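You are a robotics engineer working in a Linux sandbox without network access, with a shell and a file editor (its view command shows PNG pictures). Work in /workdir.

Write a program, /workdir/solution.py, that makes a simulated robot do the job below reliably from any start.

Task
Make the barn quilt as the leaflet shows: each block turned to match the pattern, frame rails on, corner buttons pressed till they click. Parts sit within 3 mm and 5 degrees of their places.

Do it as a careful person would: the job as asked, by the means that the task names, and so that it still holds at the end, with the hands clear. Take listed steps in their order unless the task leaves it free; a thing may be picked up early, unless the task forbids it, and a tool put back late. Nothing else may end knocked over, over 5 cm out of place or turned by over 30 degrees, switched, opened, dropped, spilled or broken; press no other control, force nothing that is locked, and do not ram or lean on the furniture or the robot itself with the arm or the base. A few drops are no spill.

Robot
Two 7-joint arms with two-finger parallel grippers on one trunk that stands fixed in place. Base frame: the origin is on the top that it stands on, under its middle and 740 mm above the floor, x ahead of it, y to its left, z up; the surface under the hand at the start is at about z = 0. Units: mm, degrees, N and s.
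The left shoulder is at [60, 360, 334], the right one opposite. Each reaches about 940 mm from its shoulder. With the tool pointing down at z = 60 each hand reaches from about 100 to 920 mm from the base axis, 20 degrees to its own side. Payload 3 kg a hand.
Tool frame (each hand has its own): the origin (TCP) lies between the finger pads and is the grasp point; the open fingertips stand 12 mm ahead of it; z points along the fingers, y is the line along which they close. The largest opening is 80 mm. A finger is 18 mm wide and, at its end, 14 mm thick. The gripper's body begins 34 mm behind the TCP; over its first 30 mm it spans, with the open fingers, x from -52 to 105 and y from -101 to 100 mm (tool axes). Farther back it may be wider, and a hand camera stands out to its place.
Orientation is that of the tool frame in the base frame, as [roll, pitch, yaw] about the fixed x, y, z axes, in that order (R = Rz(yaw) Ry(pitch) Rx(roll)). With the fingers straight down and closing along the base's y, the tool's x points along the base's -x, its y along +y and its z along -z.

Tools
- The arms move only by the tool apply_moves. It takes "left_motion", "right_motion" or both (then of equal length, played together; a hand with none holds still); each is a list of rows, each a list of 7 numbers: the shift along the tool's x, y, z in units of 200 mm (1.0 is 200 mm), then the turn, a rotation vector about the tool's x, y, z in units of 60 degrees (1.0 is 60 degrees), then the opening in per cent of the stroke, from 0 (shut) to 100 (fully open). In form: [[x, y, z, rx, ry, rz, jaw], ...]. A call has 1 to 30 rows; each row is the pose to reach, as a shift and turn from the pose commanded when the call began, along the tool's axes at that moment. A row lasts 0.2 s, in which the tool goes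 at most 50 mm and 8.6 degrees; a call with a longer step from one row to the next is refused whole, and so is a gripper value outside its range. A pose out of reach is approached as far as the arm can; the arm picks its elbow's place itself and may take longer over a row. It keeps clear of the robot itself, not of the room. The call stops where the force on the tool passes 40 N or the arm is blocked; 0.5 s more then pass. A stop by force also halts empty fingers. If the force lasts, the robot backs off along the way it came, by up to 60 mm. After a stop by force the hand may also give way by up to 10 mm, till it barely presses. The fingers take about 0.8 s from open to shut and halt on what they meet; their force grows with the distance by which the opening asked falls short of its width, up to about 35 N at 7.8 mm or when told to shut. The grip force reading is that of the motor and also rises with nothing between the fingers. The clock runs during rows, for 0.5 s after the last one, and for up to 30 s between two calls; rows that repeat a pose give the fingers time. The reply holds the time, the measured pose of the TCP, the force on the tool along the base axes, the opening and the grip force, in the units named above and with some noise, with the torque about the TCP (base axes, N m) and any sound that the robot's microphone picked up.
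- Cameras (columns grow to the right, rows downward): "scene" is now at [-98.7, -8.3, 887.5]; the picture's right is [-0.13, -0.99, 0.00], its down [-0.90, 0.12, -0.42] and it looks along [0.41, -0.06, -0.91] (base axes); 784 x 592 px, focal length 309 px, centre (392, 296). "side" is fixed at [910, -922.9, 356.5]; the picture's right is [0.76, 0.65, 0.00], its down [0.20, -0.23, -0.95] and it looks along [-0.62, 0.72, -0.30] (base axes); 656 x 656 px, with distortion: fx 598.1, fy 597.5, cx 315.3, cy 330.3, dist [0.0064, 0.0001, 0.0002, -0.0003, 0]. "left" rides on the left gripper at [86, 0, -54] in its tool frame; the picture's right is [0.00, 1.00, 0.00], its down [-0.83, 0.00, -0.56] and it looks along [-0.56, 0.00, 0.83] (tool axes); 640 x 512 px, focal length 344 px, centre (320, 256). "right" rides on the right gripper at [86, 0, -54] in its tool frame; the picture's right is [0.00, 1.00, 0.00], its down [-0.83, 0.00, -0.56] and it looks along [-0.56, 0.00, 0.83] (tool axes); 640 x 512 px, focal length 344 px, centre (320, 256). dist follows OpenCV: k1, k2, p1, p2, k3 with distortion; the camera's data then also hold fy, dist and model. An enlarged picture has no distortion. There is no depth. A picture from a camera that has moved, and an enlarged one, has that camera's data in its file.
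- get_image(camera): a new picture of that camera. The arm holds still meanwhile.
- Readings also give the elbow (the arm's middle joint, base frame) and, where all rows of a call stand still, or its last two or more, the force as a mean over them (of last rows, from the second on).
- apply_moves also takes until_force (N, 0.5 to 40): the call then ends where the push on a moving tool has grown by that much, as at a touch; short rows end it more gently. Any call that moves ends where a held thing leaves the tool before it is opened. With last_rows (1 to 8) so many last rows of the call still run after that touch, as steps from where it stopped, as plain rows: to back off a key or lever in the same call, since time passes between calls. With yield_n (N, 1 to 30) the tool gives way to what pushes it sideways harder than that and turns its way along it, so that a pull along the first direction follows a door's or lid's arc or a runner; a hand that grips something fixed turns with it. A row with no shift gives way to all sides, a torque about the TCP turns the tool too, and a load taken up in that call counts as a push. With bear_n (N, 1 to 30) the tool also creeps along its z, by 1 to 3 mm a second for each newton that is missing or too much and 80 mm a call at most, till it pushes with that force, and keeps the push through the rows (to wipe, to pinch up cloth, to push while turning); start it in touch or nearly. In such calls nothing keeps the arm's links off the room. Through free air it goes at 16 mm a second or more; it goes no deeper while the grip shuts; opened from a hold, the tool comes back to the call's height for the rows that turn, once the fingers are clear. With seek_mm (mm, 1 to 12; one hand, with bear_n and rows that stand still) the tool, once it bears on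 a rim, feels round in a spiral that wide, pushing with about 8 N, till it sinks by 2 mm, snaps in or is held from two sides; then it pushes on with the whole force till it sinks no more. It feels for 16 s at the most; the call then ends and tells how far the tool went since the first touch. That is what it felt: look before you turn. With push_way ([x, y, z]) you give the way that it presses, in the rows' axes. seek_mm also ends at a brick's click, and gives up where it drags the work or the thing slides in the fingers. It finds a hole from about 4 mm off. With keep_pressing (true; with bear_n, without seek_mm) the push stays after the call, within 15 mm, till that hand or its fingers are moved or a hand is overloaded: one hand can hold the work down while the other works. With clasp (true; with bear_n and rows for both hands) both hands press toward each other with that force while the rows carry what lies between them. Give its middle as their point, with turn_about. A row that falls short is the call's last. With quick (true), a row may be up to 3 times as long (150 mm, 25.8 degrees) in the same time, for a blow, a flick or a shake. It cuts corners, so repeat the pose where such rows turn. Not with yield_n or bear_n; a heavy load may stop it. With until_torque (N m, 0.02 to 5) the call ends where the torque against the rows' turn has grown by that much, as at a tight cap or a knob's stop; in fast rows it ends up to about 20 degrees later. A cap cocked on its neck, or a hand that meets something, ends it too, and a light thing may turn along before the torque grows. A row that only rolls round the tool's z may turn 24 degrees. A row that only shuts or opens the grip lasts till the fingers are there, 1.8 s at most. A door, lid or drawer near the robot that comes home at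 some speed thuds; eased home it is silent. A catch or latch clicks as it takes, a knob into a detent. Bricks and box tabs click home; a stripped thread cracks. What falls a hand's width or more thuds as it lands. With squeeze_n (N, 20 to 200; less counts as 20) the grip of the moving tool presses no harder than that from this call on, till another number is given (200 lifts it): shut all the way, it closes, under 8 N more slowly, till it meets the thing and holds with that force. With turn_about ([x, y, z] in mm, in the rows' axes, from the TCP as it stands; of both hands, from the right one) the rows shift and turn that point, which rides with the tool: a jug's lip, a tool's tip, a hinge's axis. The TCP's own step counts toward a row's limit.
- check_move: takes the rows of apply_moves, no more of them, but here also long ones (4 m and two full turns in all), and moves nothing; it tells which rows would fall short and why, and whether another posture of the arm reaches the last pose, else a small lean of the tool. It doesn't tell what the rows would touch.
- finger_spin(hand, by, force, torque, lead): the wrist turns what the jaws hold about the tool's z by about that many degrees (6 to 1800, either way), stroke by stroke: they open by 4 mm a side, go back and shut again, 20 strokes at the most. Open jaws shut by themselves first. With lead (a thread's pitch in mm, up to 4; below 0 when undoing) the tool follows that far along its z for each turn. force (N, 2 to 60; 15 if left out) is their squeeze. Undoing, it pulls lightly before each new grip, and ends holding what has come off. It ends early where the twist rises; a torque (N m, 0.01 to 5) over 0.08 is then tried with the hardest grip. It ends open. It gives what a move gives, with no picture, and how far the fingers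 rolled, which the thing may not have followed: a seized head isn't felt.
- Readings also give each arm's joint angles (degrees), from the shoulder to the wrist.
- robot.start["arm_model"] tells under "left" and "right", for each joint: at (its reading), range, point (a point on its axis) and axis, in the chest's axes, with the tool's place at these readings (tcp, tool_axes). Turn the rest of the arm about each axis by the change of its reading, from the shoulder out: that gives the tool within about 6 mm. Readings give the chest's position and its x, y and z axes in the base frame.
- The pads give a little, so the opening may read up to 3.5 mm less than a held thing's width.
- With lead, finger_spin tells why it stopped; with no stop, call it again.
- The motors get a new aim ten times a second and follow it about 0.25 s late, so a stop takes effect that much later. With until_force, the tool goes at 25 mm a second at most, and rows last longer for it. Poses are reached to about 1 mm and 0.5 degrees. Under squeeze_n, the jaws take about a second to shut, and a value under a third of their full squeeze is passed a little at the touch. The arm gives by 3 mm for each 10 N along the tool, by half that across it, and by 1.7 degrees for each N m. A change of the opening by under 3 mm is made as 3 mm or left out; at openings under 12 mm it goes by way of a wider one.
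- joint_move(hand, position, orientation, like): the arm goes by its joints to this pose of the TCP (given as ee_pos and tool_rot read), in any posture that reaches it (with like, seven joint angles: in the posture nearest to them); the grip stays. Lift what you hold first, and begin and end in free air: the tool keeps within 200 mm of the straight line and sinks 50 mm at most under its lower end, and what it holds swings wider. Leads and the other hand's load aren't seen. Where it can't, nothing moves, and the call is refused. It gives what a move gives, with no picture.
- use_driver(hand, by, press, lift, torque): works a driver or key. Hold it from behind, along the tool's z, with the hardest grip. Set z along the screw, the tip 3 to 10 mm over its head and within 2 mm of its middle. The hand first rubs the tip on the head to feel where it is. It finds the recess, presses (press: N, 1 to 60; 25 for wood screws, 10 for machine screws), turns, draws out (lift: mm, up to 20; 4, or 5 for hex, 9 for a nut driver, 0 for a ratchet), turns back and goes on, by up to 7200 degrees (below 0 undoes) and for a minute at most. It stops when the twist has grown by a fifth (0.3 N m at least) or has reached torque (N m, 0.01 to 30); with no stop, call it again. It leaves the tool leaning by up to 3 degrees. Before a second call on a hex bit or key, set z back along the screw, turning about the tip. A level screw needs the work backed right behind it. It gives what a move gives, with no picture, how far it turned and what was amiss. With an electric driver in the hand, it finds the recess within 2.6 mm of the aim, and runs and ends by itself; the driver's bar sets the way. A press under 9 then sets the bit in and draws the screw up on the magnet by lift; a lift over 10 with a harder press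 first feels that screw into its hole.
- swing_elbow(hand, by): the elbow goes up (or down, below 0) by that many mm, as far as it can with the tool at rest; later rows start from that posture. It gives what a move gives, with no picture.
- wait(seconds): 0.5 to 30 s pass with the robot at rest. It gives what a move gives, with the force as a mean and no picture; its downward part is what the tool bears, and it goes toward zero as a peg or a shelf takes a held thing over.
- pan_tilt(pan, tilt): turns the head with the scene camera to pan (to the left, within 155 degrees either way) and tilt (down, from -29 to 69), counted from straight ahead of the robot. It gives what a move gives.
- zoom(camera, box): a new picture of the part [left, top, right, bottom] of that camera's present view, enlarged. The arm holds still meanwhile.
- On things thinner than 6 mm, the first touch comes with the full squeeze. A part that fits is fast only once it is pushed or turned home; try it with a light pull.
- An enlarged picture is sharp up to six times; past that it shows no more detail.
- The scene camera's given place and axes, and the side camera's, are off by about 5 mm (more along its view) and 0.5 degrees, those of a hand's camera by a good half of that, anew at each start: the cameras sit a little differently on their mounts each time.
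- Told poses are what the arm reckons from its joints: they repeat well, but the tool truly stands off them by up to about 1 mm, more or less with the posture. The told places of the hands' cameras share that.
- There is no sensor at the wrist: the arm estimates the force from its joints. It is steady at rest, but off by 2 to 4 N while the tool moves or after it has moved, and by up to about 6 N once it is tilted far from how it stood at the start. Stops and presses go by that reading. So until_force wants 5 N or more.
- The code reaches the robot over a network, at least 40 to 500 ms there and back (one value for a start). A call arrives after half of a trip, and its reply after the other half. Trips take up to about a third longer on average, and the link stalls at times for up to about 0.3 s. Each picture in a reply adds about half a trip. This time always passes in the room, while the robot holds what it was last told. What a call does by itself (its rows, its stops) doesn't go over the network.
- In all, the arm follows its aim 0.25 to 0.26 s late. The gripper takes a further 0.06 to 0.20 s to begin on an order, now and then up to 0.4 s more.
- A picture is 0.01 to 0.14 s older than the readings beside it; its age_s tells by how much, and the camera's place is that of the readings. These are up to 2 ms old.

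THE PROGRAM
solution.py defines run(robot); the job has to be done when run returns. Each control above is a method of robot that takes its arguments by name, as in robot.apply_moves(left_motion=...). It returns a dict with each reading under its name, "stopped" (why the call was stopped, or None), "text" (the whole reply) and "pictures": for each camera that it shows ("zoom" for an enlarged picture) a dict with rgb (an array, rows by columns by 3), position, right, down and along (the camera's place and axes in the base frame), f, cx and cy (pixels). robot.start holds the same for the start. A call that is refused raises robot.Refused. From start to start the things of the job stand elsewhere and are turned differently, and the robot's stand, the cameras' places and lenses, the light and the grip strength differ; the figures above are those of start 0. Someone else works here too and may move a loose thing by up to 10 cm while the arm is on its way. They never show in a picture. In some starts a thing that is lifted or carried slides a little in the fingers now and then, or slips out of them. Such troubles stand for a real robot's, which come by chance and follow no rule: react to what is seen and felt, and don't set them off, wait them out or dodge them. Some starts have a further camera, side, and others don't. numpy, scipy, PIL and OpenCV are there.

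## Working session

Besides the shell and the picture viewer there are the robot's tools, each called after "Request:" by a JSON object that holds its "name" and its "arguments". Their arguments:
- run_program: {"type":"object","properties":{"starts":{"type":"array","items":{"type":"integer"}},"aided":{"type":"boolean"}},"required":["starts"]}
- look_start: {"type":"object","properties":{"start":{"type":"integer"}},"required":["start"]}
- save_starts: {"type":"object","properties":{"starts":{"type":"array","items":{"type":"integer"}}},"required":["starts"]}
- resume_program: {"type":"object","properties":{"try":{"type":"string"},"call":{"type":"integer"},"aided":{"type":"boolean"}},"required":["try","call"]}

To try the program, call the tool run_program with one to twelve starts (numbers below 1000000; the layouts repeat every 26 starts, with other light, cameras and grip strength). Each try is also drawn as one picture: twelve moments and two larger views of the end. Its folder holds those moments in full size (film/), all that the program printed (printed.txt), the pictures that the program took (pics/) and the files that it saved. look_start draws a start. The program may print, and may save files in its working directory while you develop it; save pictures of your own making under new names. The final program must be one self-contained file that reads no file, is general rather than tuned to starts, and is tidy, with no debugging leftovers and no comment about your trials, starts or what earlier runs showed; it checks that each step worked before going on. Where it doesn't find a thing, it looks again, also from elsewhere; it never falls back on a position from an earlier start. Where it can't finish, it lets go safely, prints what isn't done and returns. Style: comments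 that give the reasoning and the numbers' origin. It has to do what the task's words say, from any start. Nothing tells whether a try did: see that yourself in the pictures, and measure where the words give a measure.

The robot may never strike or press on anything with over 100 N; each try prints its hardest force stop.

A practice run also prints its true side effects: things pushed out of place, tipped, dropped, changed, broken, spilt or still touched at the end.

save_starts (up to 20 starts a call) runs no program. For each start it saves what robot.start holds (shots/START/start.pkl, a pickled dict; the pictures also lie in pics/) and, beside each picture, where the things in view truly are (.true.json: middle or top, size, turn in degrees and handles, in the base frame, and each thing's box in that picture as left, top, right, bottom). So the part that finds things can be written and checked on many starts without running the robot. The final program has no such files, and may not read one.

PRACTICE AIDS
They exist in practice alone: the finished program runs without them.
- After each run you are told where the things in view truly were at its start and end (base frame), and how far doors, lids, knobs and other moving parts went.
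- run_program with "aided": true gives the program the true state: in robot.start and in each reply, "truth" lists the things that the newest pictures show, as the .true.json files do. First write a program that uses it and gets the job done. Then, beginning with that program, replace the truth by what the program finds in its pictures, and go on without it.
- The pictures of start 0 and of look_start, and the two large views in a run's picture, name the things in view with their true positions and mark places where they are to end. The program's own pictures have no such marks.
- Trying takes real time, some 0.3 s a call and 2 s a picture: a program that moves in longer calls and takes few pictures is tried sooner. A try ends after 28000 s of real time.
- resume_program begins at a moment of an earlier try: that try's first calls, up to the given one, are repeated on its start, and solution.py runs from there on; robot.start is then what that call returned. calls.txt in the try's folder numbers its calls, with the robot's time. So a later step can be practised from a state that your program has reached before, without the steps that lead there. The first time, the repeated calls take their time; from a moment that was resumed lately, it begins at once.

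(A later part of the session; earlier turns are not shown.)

```bash
cd /workdir; cat dev/batchA.txt dev/batchB.txt | cut -c1-330
```

```text
1 filled 17 t=652 cpu=45 pics=115 err=1.8 (1.2, 244) [] ['right frame rail', 'right corner button', 'SLIDE', 'right blue', 'there is no way for right arm', 'there is no way for right arm', 'there is no way for right arm', 'there is no way for right arm', 'right red'] 
2 filled 17 t=646 cpu=34 pics=112 err=1.0 (3.4, 430) [] ['right red', 'right red', 'SLIDE', 'right frame rail', 'right frame rail'] 
4 filled 17 t=590 cpu=34 pics=106 err=1.0 (1.6, 205) [] ['right blue', 'SLIDE', 'right frame rail'] 
5 filled 4 t=339 cpu=92 pics=71 err=0.8 (7.2, 205) [] ['right frame rail', 'right corner button', 'right corner button', 'right corner button', 'right blue', 'thing is not where it was', 'thing is not where it was', 'thing is not where it was', 'thing is not where it was', 'thing is not where it was', 'thing is not where it was'
6 filled 17 t=626 cpu=35 pics=110 err=1.1 (1.2, 316) [] ['right red', 'right red', 'SLIDE', 'there is no room for fingers', 'right frame rail'] 
7 filled 17 t=549 cpu=26 pics=102 err=1.1 (8.2, 379) [] ['right blue', 'thing is not where it was'] 
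8 filled 17 t=605 cpu=33 pics=108 err=1.5 (4.2, 274) [] ['right frame rail', 'right corner button', 'SLIDE', 'right corner button'] 
9 filled 3 t=335 cpu=49 pics=69 err=0.8 (9.6, 254) [] ['right frame rail', 'right frame rail', 'right corner button', 'SLIDE', 'right blue', 'right blue', 'thing is not where it was', 'thing is not where it was', 'thing is not where it was', 'thing is not where it was', 'thing is not where it was', 'thing is not where it was'] S
10 filled 17 t=672 cpu=52 pics=115 err=1.1 (-0.5, 293) [] ['right yellow block', 'right blue', 'right red', 'right red', 'SLIDE'] 
11 filled 17 t=716 cpu=73 pics=119 err=0.9 (0.7, 145) [] ['right yellow block', 'right blue', 'right red', 'right red', 'right red', 'SLIDE', 'right frame rail'] 
12 filled 17 t=627 cpu=46 pics=110 err=1.2 (0.3, 170) [] ['right frame rail', 'right corner button', 'right corner button', 'SLIDE', 'right blue'] 
13 filled 17 t=639 cpu=54 pics=115 err=1.2 (2.4, 383) [] ['right corner button', 'SLIDE', 'right blue', 'right blue', "right arm can't go planned way"] 
14 filled 14 t=644 cpu=39 pics=124 err=1.1 (1.7, 205) [] ['right frame rail', 'right frame rail', 'SLIDE', 'right blue', 'right blue', 'thing is not where it was', 'thing is not where it was', 'thing is not where it was', 'thing is not where it was', 'thing is not where it was', 'thing is not where it was', 'thing is not where i
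15 filled 17 t=846 cpu=53 pics=144 err=1.7 (0.2, 809) [] ['right yellow block', 'right blue', 'right red', 'right red', 'right red', 'SLIDE', 'right blue', 'there is no way for right arm', 'right frame rail', 'right frame rail', 'thing is not where it was', 'right frame rail'] 
16 filled 17 t=615 cpu=56 pics=188 err=1.0 (9.3, 319) [] ['SLIDE', 'right blue', 'corner button does not sit in its place', 'there is no way for right arm', 'there is no way for right arm', 'there is no way for right arm', 'there is no way for right arm', 'there is no way for right arm', 'there is no way for right arm', 'there i
17 filled 17 t=584 cpu=28 pics=104 err=1.1 (1.2, 184) [] ['SLIDE', 'right blue', 'right frame rail'] 
18 filled 17 t=673 cpu=35 pics=128 err=1.5 (5.3, 178) [] ['right blue', 'thing is not where it was', 'thing is not where it was', 'thing is not where it was', 'thing is not where it was', 'right frame rail', 'thing is not where it was', 'right frame rail', 'thing is not where it was', 'thing is not where it was'] 
19 filled 0 t=293 cpu=152 pics=63 err=0 (12.3, 151) ['short', 'fell yellow block 51->24'] ['right corner button', 'right red', 'right corner button', 'right corner button', 'right corner button', 'right corner button', 'right hand fell short of its aim', 'fingers met something on way down', 'thing is not where it was', 'fingers 
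20 filled 17 t=524 cpu=27 pics=95 err=1.3 (2.9, 264) [] [] 
21 filled 4 t=1628 cpu=190 pics=319 err=0.9 (0.2, 270) ['short', 'fell blue striped block 35->32'] ['right blue', 'there is no way for right arm', 'right blue', 'right blue', 'right blue', 'right blue', 'right hand fell short of its aim', 'right blue', 'right blue', 'right blue', 'right blue', 'right blue'] Setback: there is no 
22 filled 17 t=759 cpu=53 pics=206 err=0.9 (0.2, 696) [] ['right yellow block', 'right red', 'right red', 'SLIDE', 'right red', 'right frame rail', 'corner button does not sit in its place', 'no loose corner button is to be seen', 'no loose corner button is to be seen', 'no loose corner button is to be seen', 'no loose corner bu
23 filled 17 t=577 cpu=31 pics=104 err=1.1 (0.1, 203) [] ['SLIDE', 'right blue', 'right blue'] 
24 filled 17 t=831 cpu=139 pics=146 err=1.0 (0.2, 660) [] ['right yellow block', 'right blue', 'right red', 'right blue', 'right red', 'right red', 'SLIDE', 'there is no way for right arm', 'there is no way for right arm', 'there is no way for right arm', 'there is no way for right arm', 'there is no way for right arm'] Setback:
25 filled 17 t=616 cpu=36 pics=109 err=1.3 (-0.0, 563) [] ['right red', 'SLIDE', 'right blue', 'right blue'] 
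```

```bash
cd /workdir; cat > dev/calls.py <<'E'
import pickle,sys,numpy as np
np.set_printoptions(suppress=True,precision=1,linewidth=200,legacy='1.25')
L=pickle.load(open(f'/workdir/runs/{sys.argv[1]}/calls.pkl','rb'))
for rng in sys.argv[2:]:
  a,b=(rng.split('-')*2)[:2]
  for k in range(int(a),min(int(b)+1,len(L))):
    n,kw,r=L[k]
    if isinstance(r,str): print(k,n,'REFUSED',r[:200]);continue
    h=kw.get('hand') or ('left' if 'left_motion' in kw else 'right')
    if n=='wait': continue
    if n in('get_image','zoom'):
        print(k,n,kw.get('camera'));continue
    if n=='check_move': print(k,n,r['text'][:300].replace('\n',' '));continue
    q=np.array(r[h+'_joint angles'])*([1,1,1,-1,1,-1,1] if h=='right' else [-1,1,-1,-1,-1,-1,-1])+[0,0,0,0,0,180,45]
    ex=[l for l in r['text'].split('\n') if not l.startswith(('left','right','chest','head','time_s'))]
    like=np.int32(np.array(kw['like'])*([1,1,1,-1,1,-1,1] if h=='right' else [-1,1,-1,-1,-1,-1,-1])+[0,0,0,0,0,180,45]) if 'like' in kw else len(kw.get(h+'_motion',[]))
    print(k,n[:5],h[0],like,r['time_s'],r[h+'_ee_pos'],np.int32(r[h+'_tool_rot']),np.int32(q),'w',r[h+'_width'],'F',r[h+'_contact_force'],' | '.join(ex)[:170])
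E
python dev/calls.py 009_start4 108-113 128-142;python dev/calls.py 009_start0 132-137 246-250; ls runs/009_start4/pics | head -8; python - <<'E'
import pickle
for run,a,b in(('009_start4',108,120),('009_start0',132,142)):
    L=pickle.load(open(f'/workdir/runs/{run}/calls.pkl','rb'))
    for k in range(a,b):
        r=L[k][2]
        if L[k][0]=='get_image': print(k,[(t['name'][:5],t['centre'],t['tilt']) for t in r['truth'] if t['name'][0] in ('b' if a==108 else 'w')])
E
```

```text
108 get_image right
109 check_move every row is in reach
110 apply r 8 143.4 [286.2, 286.9, 21.2] [-180    0  -22] [ 68  49   2 -92  -3 141 -40] w 69.3 F [-1.0, -0.1, 0.3] 
111 apply r 1 145.2 [286.2, 286.8, 21.0] [-180    0  -22] [ 68  49   2 -92  -3 141 -40] w 48.5 F [-1.0, -0.1, 0.2] 
112 apply r 11 146.8 [286.7, 186.3, 70.3] [-179    0  -40] [  69   31   -1 -117    1  148  -27] w 0.2 F [-0.8, 1.0, 0.1] stopped in row 5 (right hand): the held thing left the tool; the commanded pose is now the measured one
113 apply r 1 147.8 [286.6, 186.0, 70.5] [-179    0  -40] [  69   31   -1 -117    1  148  -27] w 10.9 F [0.1, 1.3, 0.8] 
128 get_image right
129 apply r 1 171.5 [253.9, -13.0, 57.9] [179 -15 -78] [  33   16   26 -146  -32  145   32] w 48.5 F [-1.1, -0.1, 1.0] 
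131 get_image right
132 apply r 13 175.8 [253.9, -13.2, 44.7] [-180  -15  -78] [  34   19   25 -145  -35  146   34] w 48.5 F [-0.7, -0.5, 0.8] stopped in row 12 (right hand): the force on the tool changed by as much as was asked; the commanded pose now lies on the row's line, as far along as the tool got
133 apply r 1 176.6 [253.3, -13.2, 58.0] [179 -14 -78] [  32   16   27 -146  -32  146   31] w 48.5 F [-0.7, 0.8, 0.1] 
135 get_image right
136 apply r 13 180.8 [253.5, -13.7, 44.7] [179 -14 -78] [  33   19   25 -145  -34  146   33] w 48.5 F [-0.2, 0.0, 1.4] stopped in row 12 (right hand): the force on the tool changed by as much as was asked; the commanded pose now lies on the row's line, as far along as the tool got
137 apply r 1 181.6 [253.7, -12.6, 57.7] [-179  -15  -78] [  33   17   26 -146  -32  145   32] w 48.5 F [-1.2, -0.1, 0.9] 
139 get_image right
140 apply r 1 183.7 [253.5, -13.7, 58.5] [179 -14 -78] [  32   16   27 -146  -32  146   31] w 48.5 F [-1.3, 0.8, 1.2] 
141 apply r 13 186.4 [254.2, -13.7, 44.5] [179 -14 -78] [  33   19   25 -145  -34  146   33] w 48.5 F [-0.9, 0.2, 2.1] stopped in row 11 (right hand): the force on the tool changed by as much as was asked; the commanded pose now lies on the row's line, as far along as the tool got
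142 apply r 1 187.2 [253.7, -13.1, 57.8] [179 -14 -77] [  32   16   27 -146  -32  146   31] w 48.5 F [-0.8, -0.6, 0.1] 
132 get_image right
133 check_move every row is in reach
134 apply r 8 311.5 [171.1, -59.1, 22.4] [-180  -15 -133] [  58   15    9 -158    8  159   57] w 69.3 F [-0.6, -0.4, 0.5] 
135 apply r 1 313.4 [171.1, -59.0, 22.5] [-180  -15 -133] [  58   15    9 -158    8  159   57] w 48.6 F [-0.7, -0.3, 0.3] 
136 apply r 10 315.1 [244.2, -108.3, 72.2] [ 179  -15 -130] [  50    3    3 -161    2  149   47] w 0.2 F [0.1, 0.3, 0.4] stopped in row 5 (right hand): the held thing left the tool; the commanded pose is now the measured one
137 apply r 1 316.6 [244.3, -108.4, 72.1] [ 179  -15 -130] [  50    3    3 -161    2  149   47] w 11.0 F [0.1, 0.0, 0.4] 
246 apply r 1 482.3 [342.2, -493.2, 52.8] [-179  -41 -131] [  14   15  -24 -154  -43  135   26] w 59.6 F [-0.5, 1.0, 0.2] 
247 apply r 3 484.6 [343.6, -494.2, 122.8] [-179  -41 -131] [  14    0  -24 -156  -42  123   21] w 59.6 F [-0.8, 0.4, 0.7] 
248 apply r 1 485.9 [343.6, -494.2, 122.7] [-179  -41 -131] [  14    0  -24 -156  -42  123   21] w 29.7 F [-0.8, 0.4, 0.7] 
249 joint r [ -33    0    5 -151    7  122   51] 489.1 [342.9, -493.7, 123.6] [179 -30 139] [   4    1  -32 -151    8  122   51] w 29.7 F [-1.4, 1.2, 0.7] 
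250 joint r [ -33    0    5 -151    7  122   51] 491.3 [342.9, -493.7, 123.6] [179 -30 139] [   4    1  -32 -151    8  122   51] w 29.7 F [-1.4, 1.4, 0.6] 
000_left.json
000_left.png
000_right.json
000_right.png
000_scene.json
000_scene.png
000_side.json
000_side.png
108 [('blue ', [177.0, 67.0, 10.0], 0), ('blue ', [286.0, 286.0, 10.0], 0), ('blue ', [313.0, -53.0, 22.0], 0), ('blue ', [85.0, 108.0, 10.0], 0)]
117 [('blue ', [177.0, 67.0, 10.0], 0), ('blue ', [290.0, 244.0, 10.0], 0), ('blue ', [313.0, -53.0, 22.0], 0), ('blue ', [85.0, 108.0, 10.0], 0)]
132 [('white', [462.0, -604.0, 16.0], 0), ('white', [703.0, -504.0, 16.0], 0)]
```

```bash
cd /workdir; python - <<'E'
exec(open('dev/sub.py').read())
sub('c_arm.py','''def reach(hand, q, goals, rounds):''','''def apart(hand, q, other):
    """How far any bit of the arm is from where it is in another posture.  The joint angles
    don't tell: with the upper arm upright, the first and third joints stand in for each other."""
    first, second = ball_centres(link_frames(hand, np.array([q, other])))[:, BALL_LINK >= 3]
    return np.linalg.norm(first - second, axis=1).max()


def reach(hand, q, goals, rounds):''')
sub('g_rig.py','np.abs(self.posture(hand) - q).max() > 20','apart(hand, self.posture(hand), q) > 80')
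sub('i_job.py','if np.abs(rig.posture(hand) - q).max() > 2:','if apart(hand, rig.posture(hand), q) > 8:')
sub('i_job.py','if np.abs(self.rig.posture(hand) - self.parking[hand]).max() > 20:','if apart(hand, self.rig.posture(hand), self.parking[hand]) > 80:')
sub('i_job.py','if np.abs(plan.entry - rig.posture(hand)).max() < 5:','if apart(hand, plan.entry, rig.posture(hand)) < 25:')
sub('f_plan.py','if cost < 1.99]','if cost < 3.1]')
sub('f_plan.py','.min(1) > 1.5).any():','.min(1) > 2).any():')
s=open('src/i_job.py').read()
a=s.index('    def make_room(self):');b=s.index('    def slide_board(')
s=s[:a]+'''    def sweep(self, goal):
        """What the board covers on its way to a goal, with 8 mm to spare, and the parts in it."""
        swept = apply(np.array([self.map.board.T, goal]), SLAB * 1.08).reshape(-1, 3)
        return swept, [part for part in self.map.parts if overlap(part.corners(), swept) > 0]

    def board_goals(self):
        """Poses of the board with every place in reach, those that mean the least work first."""
        board, motion, options = self.map.board, self.motion(self.main), []
        for x, y, spin in lattice(*[np.arange(-180, 181, 15)] * 2, (0, 12, -12, 24, -24, 40, -40)):
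            goal = shift(x, y) @ board.T @ turn(2, spin)
            if 300 < motion.polar(goal)[0] < 500:
                swept, in_way = self.sweep(goal)
                if self.map.room.clearance(swept).min() > 0:
                    options.append((np.hypot(x, y) + abs(spin) + 150 * len(in_way), len(options), goal))
        for _, _, goal in sorted(options):
            # The places have to stay in reach if the slide ends a few mm off its goal.
            if all(serves(motion, shift(*off) @ goal, board.places) for off in lattice((-3, 3), (-3, 3))):
                yield goal

    def make_room(self):
        """If some places are out of the arm's reach, take a step toward sliding the bare board
        to where none is: set aside a part in its way, or slide it.  Tells whether it did."""
        board = self.map.board
        if len(board.open_places()) < len(board.places) or serves(self.motion(self.main), board.T, board.places):
            return False
        stuck = []
        for goal in itertools.islice(itertools.chain(self.board_goal, self.board_goals()), 25):
            self.board_goal = [goal]
            swept, in_way = self.sweep(goal)
            if not in_way:
                if self.slide_board(goal):
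                    return True
            elif not any(part in stuck for part in in_way):
                if any(self.move_aside(self.main, part, [swept]) for part in in_way):
                    return True
                stuck += in_way
        return False

'''+s[b:]
s=s.replace("        self.served = None            # the board's pose when its places were last found in reach\n","        self.board_goal = []          # where the board is to be slid, once that has been chosen\n")
s=s.replace('''            print(f"{self.rig.reading['time_s']:.0f} s: the board is slid''','''            self.board_goal = []
            print(f"{self.rig.reading['time_s']:.0f} s: the board is slid''')
open('src/i_job.py','w').write(s)
sub('i_job.py','''        on_board = kind.nearest_turn(board.T @ plan.place.on_board, plan.goal)
        # Half a millimetre outward leaves more room toward the neighbours; the chamfer takes it up.
        on_board = shift(*0.5 * np.sign(np.round(plan.place.on_board[:2, 3])) * (not kind.round)) @ inverse(board.T) @ on_board
''','''        on_board = inverse(board.T) @ kind.nearest_turn(board.T @ plan.place.on_board, plan.goal)
''')
sub('i_job.py','''            # A button is meant to stop on its pin; anything else that stops early has met an edge.
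            if not touched or rig.tool(hand)[2, 3] < end[2, 3] + 2 or kind.round and (rig.tool(hand) @ held)[2, 3] < QUILT_TOP - 4:
''','''            # Friction may stop a part on the chamfer of its stud or pin; let go, it slides on.
            if not touched or (rig.tool(hand) @ held)[2, 3] < max((end @ held)[2, 3] + 2, QUILT_TOP - 2.5 if kind.round else STUD_TOP):
''')
sub('i_job.py','''            if np.abs(miss[:, 2]).max() > 4 or np.abs(miss[:, :2]).max() > 1.5:
                rig.move(hand, [above @ inverse(held)])
                continue
''','''            if np.abs(miss[:, 2]).max() > 4 or np.abs(miss[:, :2]).max() > 1.5:
                if rig.feel(hand, above @ inverse(held), 8, 4.0):
                    raise Setback("something lies on the board")
                continue
''')
sub('i_job.py','if T[2, 3] > top - 1)])','if T[2, 3] > top - 1)], stride=20)')
sub('i_job.py','''        if thing not in self.look(hand) or gap(thing.T, before) > 5 or angle_between(thing.T, before) > 8:
''','''        there = thing in self.look(hand) or thing in self.map.parts and thing.blur < CLOSE_UP
        if not there or gap(thing.T, before) > 5 or angle_between(thing.T, before) > 8:
''')
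sub('h_map.py','''SIGHT = 330.0      # a hand camera is trusted this far over the table
''','''SIGHT = 330.0      # a hand camera is trusted this far over the table
CLOSE_UP = 0.8     # mm to a pixel: from 275 mm or less, a part is measured well enough to grip it
''')
E
cat > dev/sim.py <<'E'
import os;os.environ['OMP_NUM_THREADS']=os.environ['OPENBLAS_NUM_THREADS']='1'
exec(open('/workdir/dev/load.py').read());exec(open('/workdir/dev/world.py').read());exec(open('/workdir/dev/diag.py').read());exec(open('/workdir/dev/fake.py').read())
import io,contextlib,traceback,copy
cv2.setNumThreads(1)
if os.path.exists('/workdir/dev/troubles.py'): exec(open('/workdir/dev/troubles.py').read())
_step=Job.step
def snap(i,n): return pickle.load(open(f'/workdir/dev/sim/{i}_{n}.pkl','rb'))
def one(i,seed=0,trouble=None):
    f=Fake(i,seed,trouble);out=io.StringIO();t0=time.time();n=[0]
    f.start=dict(f.start,pictures={'scene':f.start['pictures']['scene']})
    for x in glob.glob(f'/workdir/dev/sim/{i}_*.pkl'): os.remove(x)
    def step(job,*a):
        n[0]+=1;print('STEP',n[0]);last,f.last=f.last,None;pickle.dump((job,a),open(f'/workdir/dev/sim/{i}_{n[0]}.pkl','wb'));f.last=last
        if n[0]>60: raise RuntimeError('too many steps')
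        return _step(job,*a)
    Job.step=step
    with contextlib.redirect_stdout(out):
        try: run(f)
        except Exception: traceback.print_exc(file=out);cv2.imwrite(f'/workdir/dev/sim/{i}.png',f.last[:,:,::-1]) if f.last is not None else 0
    Job.step=_step
    open(f'/workdir/dev/sim/{i}.txt','w').write(out.getvalue());L=out.getvalue().splitlines();notes=[];k=0
    for l in L:
        if l.startswith('STEP'): k=l[5:]
        elif re.match(r'\d+ s: ',l) and 'is in place' not in l:
            m=l.split(': ',1)[1];a=re.match(r'the (\w)\w+ hand has set a (\w)',m)
            m=a[1].upper()+a[2] if a else 'SLIDE' if 'is slid' in m else f'#{k} '+m.replace('the ','')[:34]
            if not notes or a or notes[-1].split(' ',1)[-1]!=m.split(' ',1)[-1]: notes.append(m)
    print(i,'OK' if not f.board.open_places() and 'Traceback' not in out.getvalue() else f'FAIL{17-len(f.board.open_places())}',f't={f.t:.0f} cpu={time.time()-t0:.0f} e={max([x for x in f.log if not isinstance(x,str)],default=0)}',f.minclear if f.minclear[0]<-4 else '',[x for x in f.log if isinstance(x,str)][:4] or '',', '.join(notes[:14]),L[-1][:80] if 'Traceback' in out.getvalue() and 'Setback' not in L[-1] else '',flush=True)
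if __name__=='__main__':
    os.makedirs('/workdir/dev/sim',exist_ok=True)
    for i in sys.argv[1:]: one(int(i),int(os.environ.get('SEED',0)),Trouble(int(i)+100*int(os.environ.get('SEED',0))) if os.environ.get('TROUBLE') else None)
E
cat > dev/par.sh <<'E'
cd /workdir; echo "$@" | tr ' ' '\n' | xargs -P2 -I{} python dev/sim.py {} 2>&1 | cut -c1-330
E
timeout 560 bash dev/par.sh 0 1 3 5 9 14 16 18 19 21 22 24
```

```text
0 OK t=671 cpu=55 e=0.5   Rb, Rb, Rr 
1 FAIL9 t=422 cpu=88 e=0.6   Rb, #6 there is no way for right arm, #12 red triangle block does not sit in, #13 there is no way for right arm 
3 OK t=730 cpu=48 e=1.0   Rb, Rr, Rf, Rf, Rf 
5 OK t=648 cpu=33 e=0.7   Rf, SLIDE, Rb 
9 OK t=708 cpu=39 e=1.4   SLIDE, Rb, Rb, Rb, #12 there is no way for right arm 
14 OK t=706 cpu=34 e=1.8   SLIDE, Rb, Rb, Rc 
16 OK t=595 cpu=28 e=0.8   Rb 
19 OK t=699 cpu=36 e=0.8   SLIDE, Rb, Rb, Rb 
18 FAIL11 t=479 cpu=55 e=1.1  ['fell frame rail 50->0'] Rb, #13 part is not to be made out in fing, Rf, #15 no frame rail can be reached 
22 FAIL15 t=654 cpu=35 e=0.4  ['fell corner button 62->32', 'fell corner button 42->64'] Rr, Rr, SLIDE, Rr, #21 part is not to be made out in fing, #22 something lies on board, #23 there is no way for right arm 
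21 FAIL9 t=549 cpu=51 e=0.5   Ry, Rr, Rr, Rr, SLIDE, Rr, #15 red triangle block does not sit in, #16 there is no way for right arm, #22 there is no way for left arm, #27 no loose red triangle block is to  
24 FAIL12 t=649 cpu=49 e=0.4  ['short', 'fell frame rail 50->32'] Rr, SLIDE, #12 right hand fell short of its aim, #14 fingers met something on way down, Rf, Rf, #19 there is no way for right arm, #21 no loose frame rail is to be seen 
```

```bash
cd /workdir; wc -l src/*; cat src/a_base.py src/b_kit.py src/c_arm.py
```

```text
  115 src/a_base.py
  142 src/b_kit.py
  148 src/c_arm.py
  301 src/d_vision.py
  129 src/e_room.py
  327 src/f_plan.py
  117 src/g_rig.py
  114 src/h_map.py
  448 src/i_job.py
 1841 total
"""Assemble the barn quilt on its backing board, in the order of the leaflet.

The head camera gives a rough map of the table.  Each part is then measured with a hand camera,
taken by a grasp that a model of the arms finds reachable both where the part lies and at its
place, measured again in the fingers against the board, set down, pressed home and checked.
Lengths are in mm, angles in degrees, forces in N; poses are 4 x 4 matrices in the base frame.
"""
import copy
import itertools
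import re

import cv2
import numpy as np
from scipy.spatial.transform import Rotation


class Setback(Exception):
    """A step did not work; the job looks again and goes on another way."""


# ---------------------------------------------------------------------------------- geometry

def pose(position=(0, 0, 0), rotation=None):
    T = np.eye(4)
    T[:3, 3] = position
    if rotation is not None:
        T[:3, :3] = rotation
    return T


def shift(x=0.0, y=0.0, z=0.0):
    return pose((x, y, z))


def turn(axis, degrees):
    """A turn about axis 0, 1 or 2 (x, y, z); an array of angles gives a stack of poses."""
    angle = np.radians(degrees)
    i, j = (axis + 1) % 3, (axis + 2) % 3
    T = np.zeros(np.shape(angle) + (4, 4))
    T[..., axis, axis] = T[..., 3, 3] = 1
    T[..., i, i] = T[..., j, j] = np.cos(angle)
    T[..., j, i] = np.sin(angle)
    T[..., i, j] = -np.sin(angle)
    return T


def flat(x, y, yaw, z=0.0):
    """The pose of something that lies level."""
    return shift(x, y, z) @ turn(2, yaw)


def nudge(step):
    """The pose of a small step: three shifts, then a rotation vector in radians."""
    return pose(step[:3], Rotation.from_rotvec(step[3:]).as_matrix())


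def step_of(T):
    return np.r_[T[:3, 3], Rotation.from_matrix(T[:3, :3]).as_rotvec()]


def inverse(T):
    return np.linalg.inv(T)


def apply(T, points):
    """Points (n x 3) carried by one pose or by a stack of them."""
    return points @ np.swapaxes(T[..., :3, :3], -1, -2) + T[..., None, :3, 3]


def yaw_of(T):
    return np.degrees(np.arctan2(T[..., 1, 0], T[..., 0, 0]))


def lean_of(T):
    return np.degrees(np.arccos(np.clip(T[2, 2], -1, 1)))


def wrap(angle, period=360.0):
    return (angle + period / 2) % period - period / 2


def gap(A, B):
    """How far apart two poses are over the table."""
    return float(np.hypot(*(A[:2, 3] - B[:2, 3])))


def angle_between(A, B):
    return np.degrees(np.linalg.norm(step_of(inverse(A) @ B)[3:]))


def levelled(T, z=0.0):
    return flat(*T[:2, 3], yaw_of(T), z)


def footprint(points):
    return cv2.convexHull(np.float32(points[:, :2]))


def overlap(points, others):
    """The area of the table that two convex solids both cover."""
    return cv2.intersectConvexConvex(footprint(points), footprint(others))[0]


def lattice(*axes):
    return np.array(list(itertools.product(*axes)), float)


def box_corners(half_x, half_y, *heights):
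    return lattice((-half_x, half_x), (-half_y, half_y), heights)


def circle(radius, *heights, sides=20):
    angle = np.linspace(0, 2 * np.pi, sides, endpoint=False)
    return np.vstack([np.c_[radius * np.cos(angle), radius * np.sin(angle), np.full(sides, z)]
                      for z in heights])


# ----------------------------------------------------------------------------------- the kit

TABLE, WHITE, WOOD, YELLOW, RED, BLUE, GREEN, UNSEEN = range(8)


def classes(*members):
    """A set of colour classes as a bit mask."""
    return sum(1 << member for member in members)


ANY = classes(*range(UNSEEN))

# Sizes are those of models fitted to close pictures of the kit.  Every thing has its origin in
# the middle of its underside.
BOARD_HALF, BOARD_TOP = 100.0, 12.0
STUD_HALF, STUD_TOP = 13.0, 24.0      # the ribs are as high; both end in a 2 mm chamfer
PITCH, FRAME = 50.0, 87.5             # from stud to stud; from the middle to the ribs and pins
QUILT_TOP = 32.0                      # seated blocks and rails, and the bare pins
QUARTERS = turn(2, np.arange(4) * 90.0)


class Kind:
    """A kind of part: its shape, its colours and the turns that leave it looking the same."""

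    def __init__(self, name, colour, half, height, period, white_patch=None):
        self.name, self.colour, self.half, self.height = name, colour, np.array(half), height
        self.period, self.round = period, colour == WHITE
        # The edges are rounded by 0.8 mm, which is taken as a chamfer of 0.5 mm.
        if self.round:
            self.corners = np.r_[circle(half[0], 1.5, height - 2), circle(half[0] - 1.7, 0, height)]
        else:
            self.corners = np.r_[box_corners(*half, 0.5, height - 0.5),
                                 box_corners(*(self.half - 0.5), 0, height)]
        own = classes(colour, WHITE) if white_patch else classes(colour)
        self.outlines = [(self.corners, own, ANY - own)]
        self.patch = None
        if white_patch:
            self.patch = np.c_[np.array(white_patch) * self.half, np.full(len(white_patch), height)]
            self.outlines.append((self.patch, classes(WHITE), classes(colour)))
        self.top, self.top_colours = self._top_face()
        self.foot = self._rim(0.0, -2.0)
        self.turns = turn(2, np.arange(0.0, 360, period))

    def nearest_turn(self, T, other):
        """Of the poses in which the part looks as it does at T, the one most like another pose."""
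        spin = yaw_of(inverse(T) @ other)
        return T @ turn(2, spin if self.round else spin - wrap(spin, self.period))

    def _top_face(self):
        counts = (15, 3) if self.half[0] > 2 * self.half[1] else (6, 6)
        axes = [np.linspace(2.5 - h, h - 2.5, n) for h, n in zip(self.half, counts)]
        points = lattice(*axes, [self.height])
        if self.round:
            points = points[np.hypot(points[:, 0], points[:, 1]) < self.half[0] - 1.5]
        if self.patch is None:
            return points, np.full(len(points), self.colour)
        polygon = self.patch[:, :2].astype(np.float32)
        depth = np.array([cv2.pointPolygonTest(polygon, tuple(p[:2]), True) for p in points])
        clear = np.abs(depth) > 2
        return points[clear], np.where(depth[clear] > 0, WHITE, self.colour)

    def _rim(self, z, grow):
        if self.round:
            return circle(self.half[0] + grow, z, sides=12)
        points = lattice(np.linspace(-1, 1, 7), np.linspace(-1, 1, 5), [0])
        points = points[np.abs(points).max(1) == 1]
        return points * [*(self.half + grow), 0] + [0, 0, z]


CENTRE = Kind("yellow block", YELLOW, (24.5, 24.5), 20.0, 90)
STRIPED = Kind("blue striped block", BLUE, (24.5, 24.5), 20.0, 360, [(0, -1), (1, -1), (1, 1), (0, 1)])
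TRIANGLE = Kind("red triangle block", RED, (24.5, 24.5), 20.0, 360, [(1, -1), (1, 1), (-1, 1)])
RAIL = Kind("frame rail", GREEN, (74.5, 12.0), 20.0, 180)
BUTTON = Kind("corner button", WHITE, (12.0, 12.0), 32.0, 30)
STEPS = (CENTRE, STRIPED, TRIANGLE, RAIL, BUTTON)     # the leaflet's steps 2 to 6

# The places on the board.  The leaflet's view from above has the blue halves and the red
# corners toward the yellow block, so every white patch (+x, +y of its part) points outward.
PLACES = {CENTRE: [shift(0, 0, BOARD_TOP)],
          STRIPED: list(QUARTERS @ shift(PITCH, 0, BOARD_TOP)),
          TRIANGLE: list(QUARTERS @ shift(PITCH, PITCH, BOARD_TOP)),
          RAIL: list(QUARTERS @ shift(0, FRAME, BOARD_TOP)),
          BUTTON: list(QUARTERS @ shift(FRAME, FRAME, BOARD_TOP))}


def chamfered(half_x, half_y):
    return np.r_[box_corners(half_x, half_y, STUD_TOP - 2), box_corners(half_x - 2, half_y - 2, STUD_TOP)]


# What stands on the bare board at each kind of place: its pale head, in the frame of the part.
PEGS = {CENTRE: chamfered(STUD_HALF, STUD_HALF), STRIPED: chamfered(STUD_HALF, STUD_HALF),
        TRIANGLE: chamfered(STUD_HALF, STUD_HALF), RAIL: chamfered(50, 4),
        BUTTON: np.r_[circle(3.5, QUILT_TOP - 1, sides=10), circle(2.6, QUILT_TOP, sides=10)]}
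PEGS = {kind: corners - [0, 0, BOARD_TOP] for kind, corners in PEGS.items()}
SLAB = box_corners(BOARD_HALF, BOARD_HALF, 0, BOARD_TOP)
BOARD_FACE = lattice(*[np.linspace(-94, 94, 9)] * 2, [BOARD_TOP])


class Part:
    """A loose part; blur is the size in mm of a pixel of the picture that it was measured in."""

    def __init__(self, kind, T, blur=0.0):
        self.kind, self.T, self.blur = kind, T, blur

    def corners(self):
        return apply(self.T, self.kind.corners)

    def meets(self, other):
        return gap(self.T, other.T) < 150 and overlap(self.corners(), other.corners()) > 120


class Place:
    def __init__(self, kind, on_board):
        self.kind, self.on_board, self.filled = kind, on_board, False


class Board:
    def __init__(self, T):
        self.T = T
        self.places = [Place(kind, T) for kind in STEPS for T in PLACES[kind]]

    def open_places(self, kind=None):
        return [p for p in self.places if not p.filled and kind in (None, p.kind)]

    def solids(self):
        """The convex pieces of the board as it is now, in its own frame."""
        return [SLAB] + [apply(p.on_board, p.kind.corners if p.filled else PEGS[p.kind]) for p in self.places]

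    def outlines(self):
        """The edges to look for, each with the colour classes inside and outside of it."""
        found = [(SLAB, classes(WOOD), classes(TABLE))]
        for place in self.places:
            kind = place.kind
            if not place.filled:
                found.append((apply(place.on_board, PEGS[kind]), classes(WOOD), classes(WOOD)))
            elif kind.patch is not None:
                found.append((apply(place.on_board, kind.patch), classes(WHITE), classes(kind.colour)))
            elif kind is RAIL:
                found.append((apply(place.on_board, kind.corners), classes(GREEN), classes(TABLE, WOOD)))
        return found


# ---------------------------------------------------------------------------------- the arms

# Both arms are Franka arms: its published link table (a, d, alpha) and joint ranges.
SHOULDERS = {"left": np.array([60.0, 360.0]), "right": np.array([60.0, -360.0])}
OTHER = {"left": "right", "right": "left"}
LINKS = np.array([turn(0, alpha) @ shift(a, 0, d) for a, d, alpha in (
    (0, 333, 0), (0, 0, -90), (0, 316, 90), (82.5, 0, 90), (-82.5, 384, -90), (0, 0, 90), (88, 0, 90))])
FLANGE_TO_TCP = shift(z=207) @ turn(2, 135)
LOWEST = np.array([-164.0, -99, -164, -174, -164, 1, -164]) + 2.5      # 2.5 degrees to spare
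HIGHEST = np.array([164.0, 99, 164, -6, 164, 213, 164]) - 2.5
# How the robot counts the same joints: mirrored on the left, with other zeros at the wrist.
SIGNS = {"left": np.array([-1, 1, -1, -1, -1, -1, -1]), "right": np.array([1, 1, 1, -1, 1, -1, 1])}
ZEROS = np.array([0, 0, 0, 0, 0, 180, 45])
FINGERS_DOWN = turn(1, 180)

# Spheres (x, y, z, radius) that fill the links as the cameras show them; 8 is the tool frame.
BALLS = {
    0: [(0, 0, 25, 73), (0, 0, 85, 63), (0, 0, 130, 57), (-80, 35, 30, 66), (-80, -35, 30, 66), (-55, 0, 70, 62)],
    1: [(0, 0, -170, 56), (0, -10, -125, 56), (0, -35, -80, 56), (0, -62, -40, 56), (0, -75, 0, 57), (0, -30, 0, 57)],
    2: [(0, 0, 30, 57), (0, 0, 75, 57), (0, -40, 62, 56), (0, -80, 35, 56), (0, -125, 10, 56), (0, -170, 0, 56)],
    3: [(0, 0, -100, 56), (20, 15, -65, 56), (50, 35, -35, 56), (82.5, 56, 0, 57), (82.5, 25, 0, 57)],
    4: [(0, 0, 25, 57), (0, 0, 56, 57), (-32, 35, 35, 56), (-62, 65, 15, 56), (-82.5, 100, 0, 56)],
    5: [(0, 0, -230, 56), (0, 15, -190, 52), (0, 45, -150, 42), (0, 72, -110, 34), (0, 85, -70, 34),
        (0, 85, -35, 38), (0, 80, 0, 48), (0, 40, 0, 46)],
    6: [(0, 0, 10, 48), (45, 5, 10, 46), (88, 35, 0, 48), (88, -10, 0, 46)],
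    7: [(0, 0, 78, 46)],
    8: [(92, 0, -62, 22), (70, 0, -85, 10), (50, 0, -100, 10), (-40, 0, -62, 20), (55, 0, -122, 24)]
    + [(0, y, z, 31) for y in (-72, -36, 0, 36, 72) for z in (-62, -92)]}
BALL_LINK = np.concatenate([[link] * len(balls) for link, balls in BALLS.items()])
BALL_CENTRE, BALL_RADIUS = np.hsplit(np.vstack(list(BALLS.values())), [3])
BALL_RADIUS = BALL_RADIUS[:, 0]
CAMERA_BALL = int(np.argmax(BALL_LINK == 8))
# The edges of the gripper's body, of the box on its back and of the camera that face the table.
HAND_UNDERSIDE = np.r_[lattice((-20, 20), np.linspace(-100, 100, 11), [-34]),
                       lattice((-31, 31), np.linspace(-100, 100, 11), [-55]),
                       lattice([-53], (-18, 0, 18), (-44, -62, -80)),
                       lattice((80, 106), (-16, 0, 16), (-42, -62))]
STROKE, FINGERTIP, FINGER_HALF, FINGER_THICK = 80.0, 12.0, 9.0, 14.0
CAMERA = shift(86, 0, -54) @ turn(1, -34.2) @ turn(2, 90)


def finger_points(opening):
    """Points on both fingers; behind its pad a finger flares out by 16 mm."""
    pad = lattice((-FINGER_HALF, 0, FINGER_HALF), (0, FINGER_THICK / 2, FINGER_THICK), (FINGERTIP, 4, -6))
    one = np.r_[pad, lattice((-11, 11), (14, 30), [-30])] + [0, opening / 2, 0]
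    return np.r_[one, one * [1, -1, 1]]


def hand_points(opening):
    """The fingers and, with 3 mm to spare, the underside of the gripper."""
    return np.r_[finger_points(opening), HAND_UNDERSIDE + [0, 0, 3]]


def tool_pose(position, yaw, tilt=0.0):
    """Fingers down with the camera opposite to yaw; a tilt above 0 lifts the camera."""
    return shift(*position) @ turn(2, yaw) @ FINGERS_DOWN @ turn(1, tilt)


def heading(T):
    """The yaw of a tool pose, from its closing line, which stays level in any tilt."""
    return np.degrees(np.arctan2(-T[..., 0, 1], T[..., 1, 1]))


def link_frames(hand, q):
    """The frames of the base, the seven links and the tool for postures q (... x 7)."""
    joints = LINKS @ turn(2, q)
    frames = np.empty(np.shape(q)[:-1] + (9, 4, 4))
    frames[..., 0, :, :] = shift(*SHOULDERS[hand], 1)
    for i in range(7):
        frames[..., i + 1, :, :] = frames[..., i, :, :] @ joints[..., i, :, :]
    frames[..., 8, :, :] = frames[..., 7, :, :] @ FLANGE_TO_TCP
    return frames


def tool_at(hand, q):
    return link_frames(hand, q)[..., 8, :, :]


def ball_centres(frames):
    return np.concatenate([apply(frames[..., link, :, :], BALL_CENTRE[BALL_LINK == link]) for link in BALLS], -2)


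def apart(hand, q, other):
    """How far any bit of the arm is from where it is in another posture.  The joint angles
    don't tell: with the upper arm upright, the first and third joints stand in for each other."""
    first, second = ball_centres(link_frames(hand, np.array([q, other])))[:, BALL_LINK >= 3]
    return np.linalg.norm(first - second, axis=1).max()


def reach(hand, q, goals, rounds):
    """Postures near q (n x 7) for the goal poses, by least joint motion as the robot's own
    control does it, and whether they get there.  A radian counts as 200 mm."""
    q = np.array(q, float)
    busy = np.arange(len(q))
    for remaining in range(rounds, -1, -1):
        frames = link_frames(hand, q[busy])
        tool, goal = frames[:, 8], goals[busy]
        twist = np.cross(tool[:, :3, :3], goal[:, :3, :3], axis=1).sum(2) / 2
        error = np.c_[goal[:, :3, 3] - tool[:, :3, 3], 200 * twist]
        size = np.linalg.norm(error, axis=1)
        off = (size > 0.7) | ((tool[:, :3, :3] * goal[:, :3, :3]).sum((1, 2)) < 0)
        busy, frames, error, size = busy[off], frames[off], error[off], size[off]
        if not len(busy) or not remaining:
            break
        error *= np.minimum(1, 120 / np.maximum(size, 1))[:, None]
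        axes = frames[:, 1:8, :3, 2]
        J = np.concatenate([np.cross(axes, frames[:, 8:, :3, 3] - frames[:, 1:8, :3, 3]), 200 * axes], 2)
        for _ in range(2):      # the second pass leaves out the joints that are at a stop
            pull = np.linalg.solve(np.swapaxes(J, 1, 2) @ J + 100 * np.eye(6), error[..., None])
            step = np.degrees((J @ pull)[..., 0])
            stuck = ((q[busy] <= LOWEST) & (step < 0)) | ((q[busy] >= HIGHEST) & (step > 0))
            if not stuck.any():
                break
            J[stuck] = 0
        q[busy] = np.clip(q[busy] + step, LOWEST, HIGHEST)
    arrived = np.ones(len(q), bool)
    arrived[busy] = False
    return q, arrived


def first_guess(hand, goals, swing):
    """An elbow-up posture toward each goal, with the elbow swung aside by about so much."""
    wrist = goals[:, :2, 3] - 207 * goals[:, :2, 2] - SHOULDERS[hand]
    azimuth = np.degrees(np.arctan2(wrist[:, 1], wrist[:, 0]))
    stretch = np.clip((np.hypot(*wrist.T) - 300) / 500, 0, 1)
    q = np.zeros((len(goals), 7))
    q[:, 0], q[:, 1], q[:, 2] = azimuth - swing, 15 + 45 * stretch, 0.8 * swing
    q[:, 3], q[:, 4], q[:, 5] = -160 + 100 * stretch, -swing, 165 - 50 * stretch
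    q = np.clip(q, LOWEST, HIGHEST)
    flange = link_frames(hand, q)[:, 8]
    along_x = (goals[:, :3, 0] * flange[:, :3, 0]).sum(1) + (goals[:, :3, 1] * flange[:, :3, 1]).sum(1)
    along_y = (goals[:, :3, 0] * flange[:, :3, 1]).sum(1) - (goals[:, :3, 1] * flange[:, :3, 0]).sum(1)
    q[:, 6] = np.degrees(np.arctan2(along_y, along_x))
    return np.clip(q, LOWEST, HIGHEST)


def between(A, B, stride=40.0, angle=8.0):
    """Poses on the straight way from A to B, B included."""
    step = step_of(inverse(A) @ B)
    count = max(1, np.linalg.norm(step[:3]) / stride, np.degrees(np.linalg.norm(step[3:])) / angle)
    count = int(np.ceil(count))
    return [A @ nudge(step * k / count) for k in range(1, count + 1)]


def along(start, waypoints, stride=40.0):
    return [T for A, B in zip([start] + list(waypoints), waypoints) for T in between(A, B, stride)]
```

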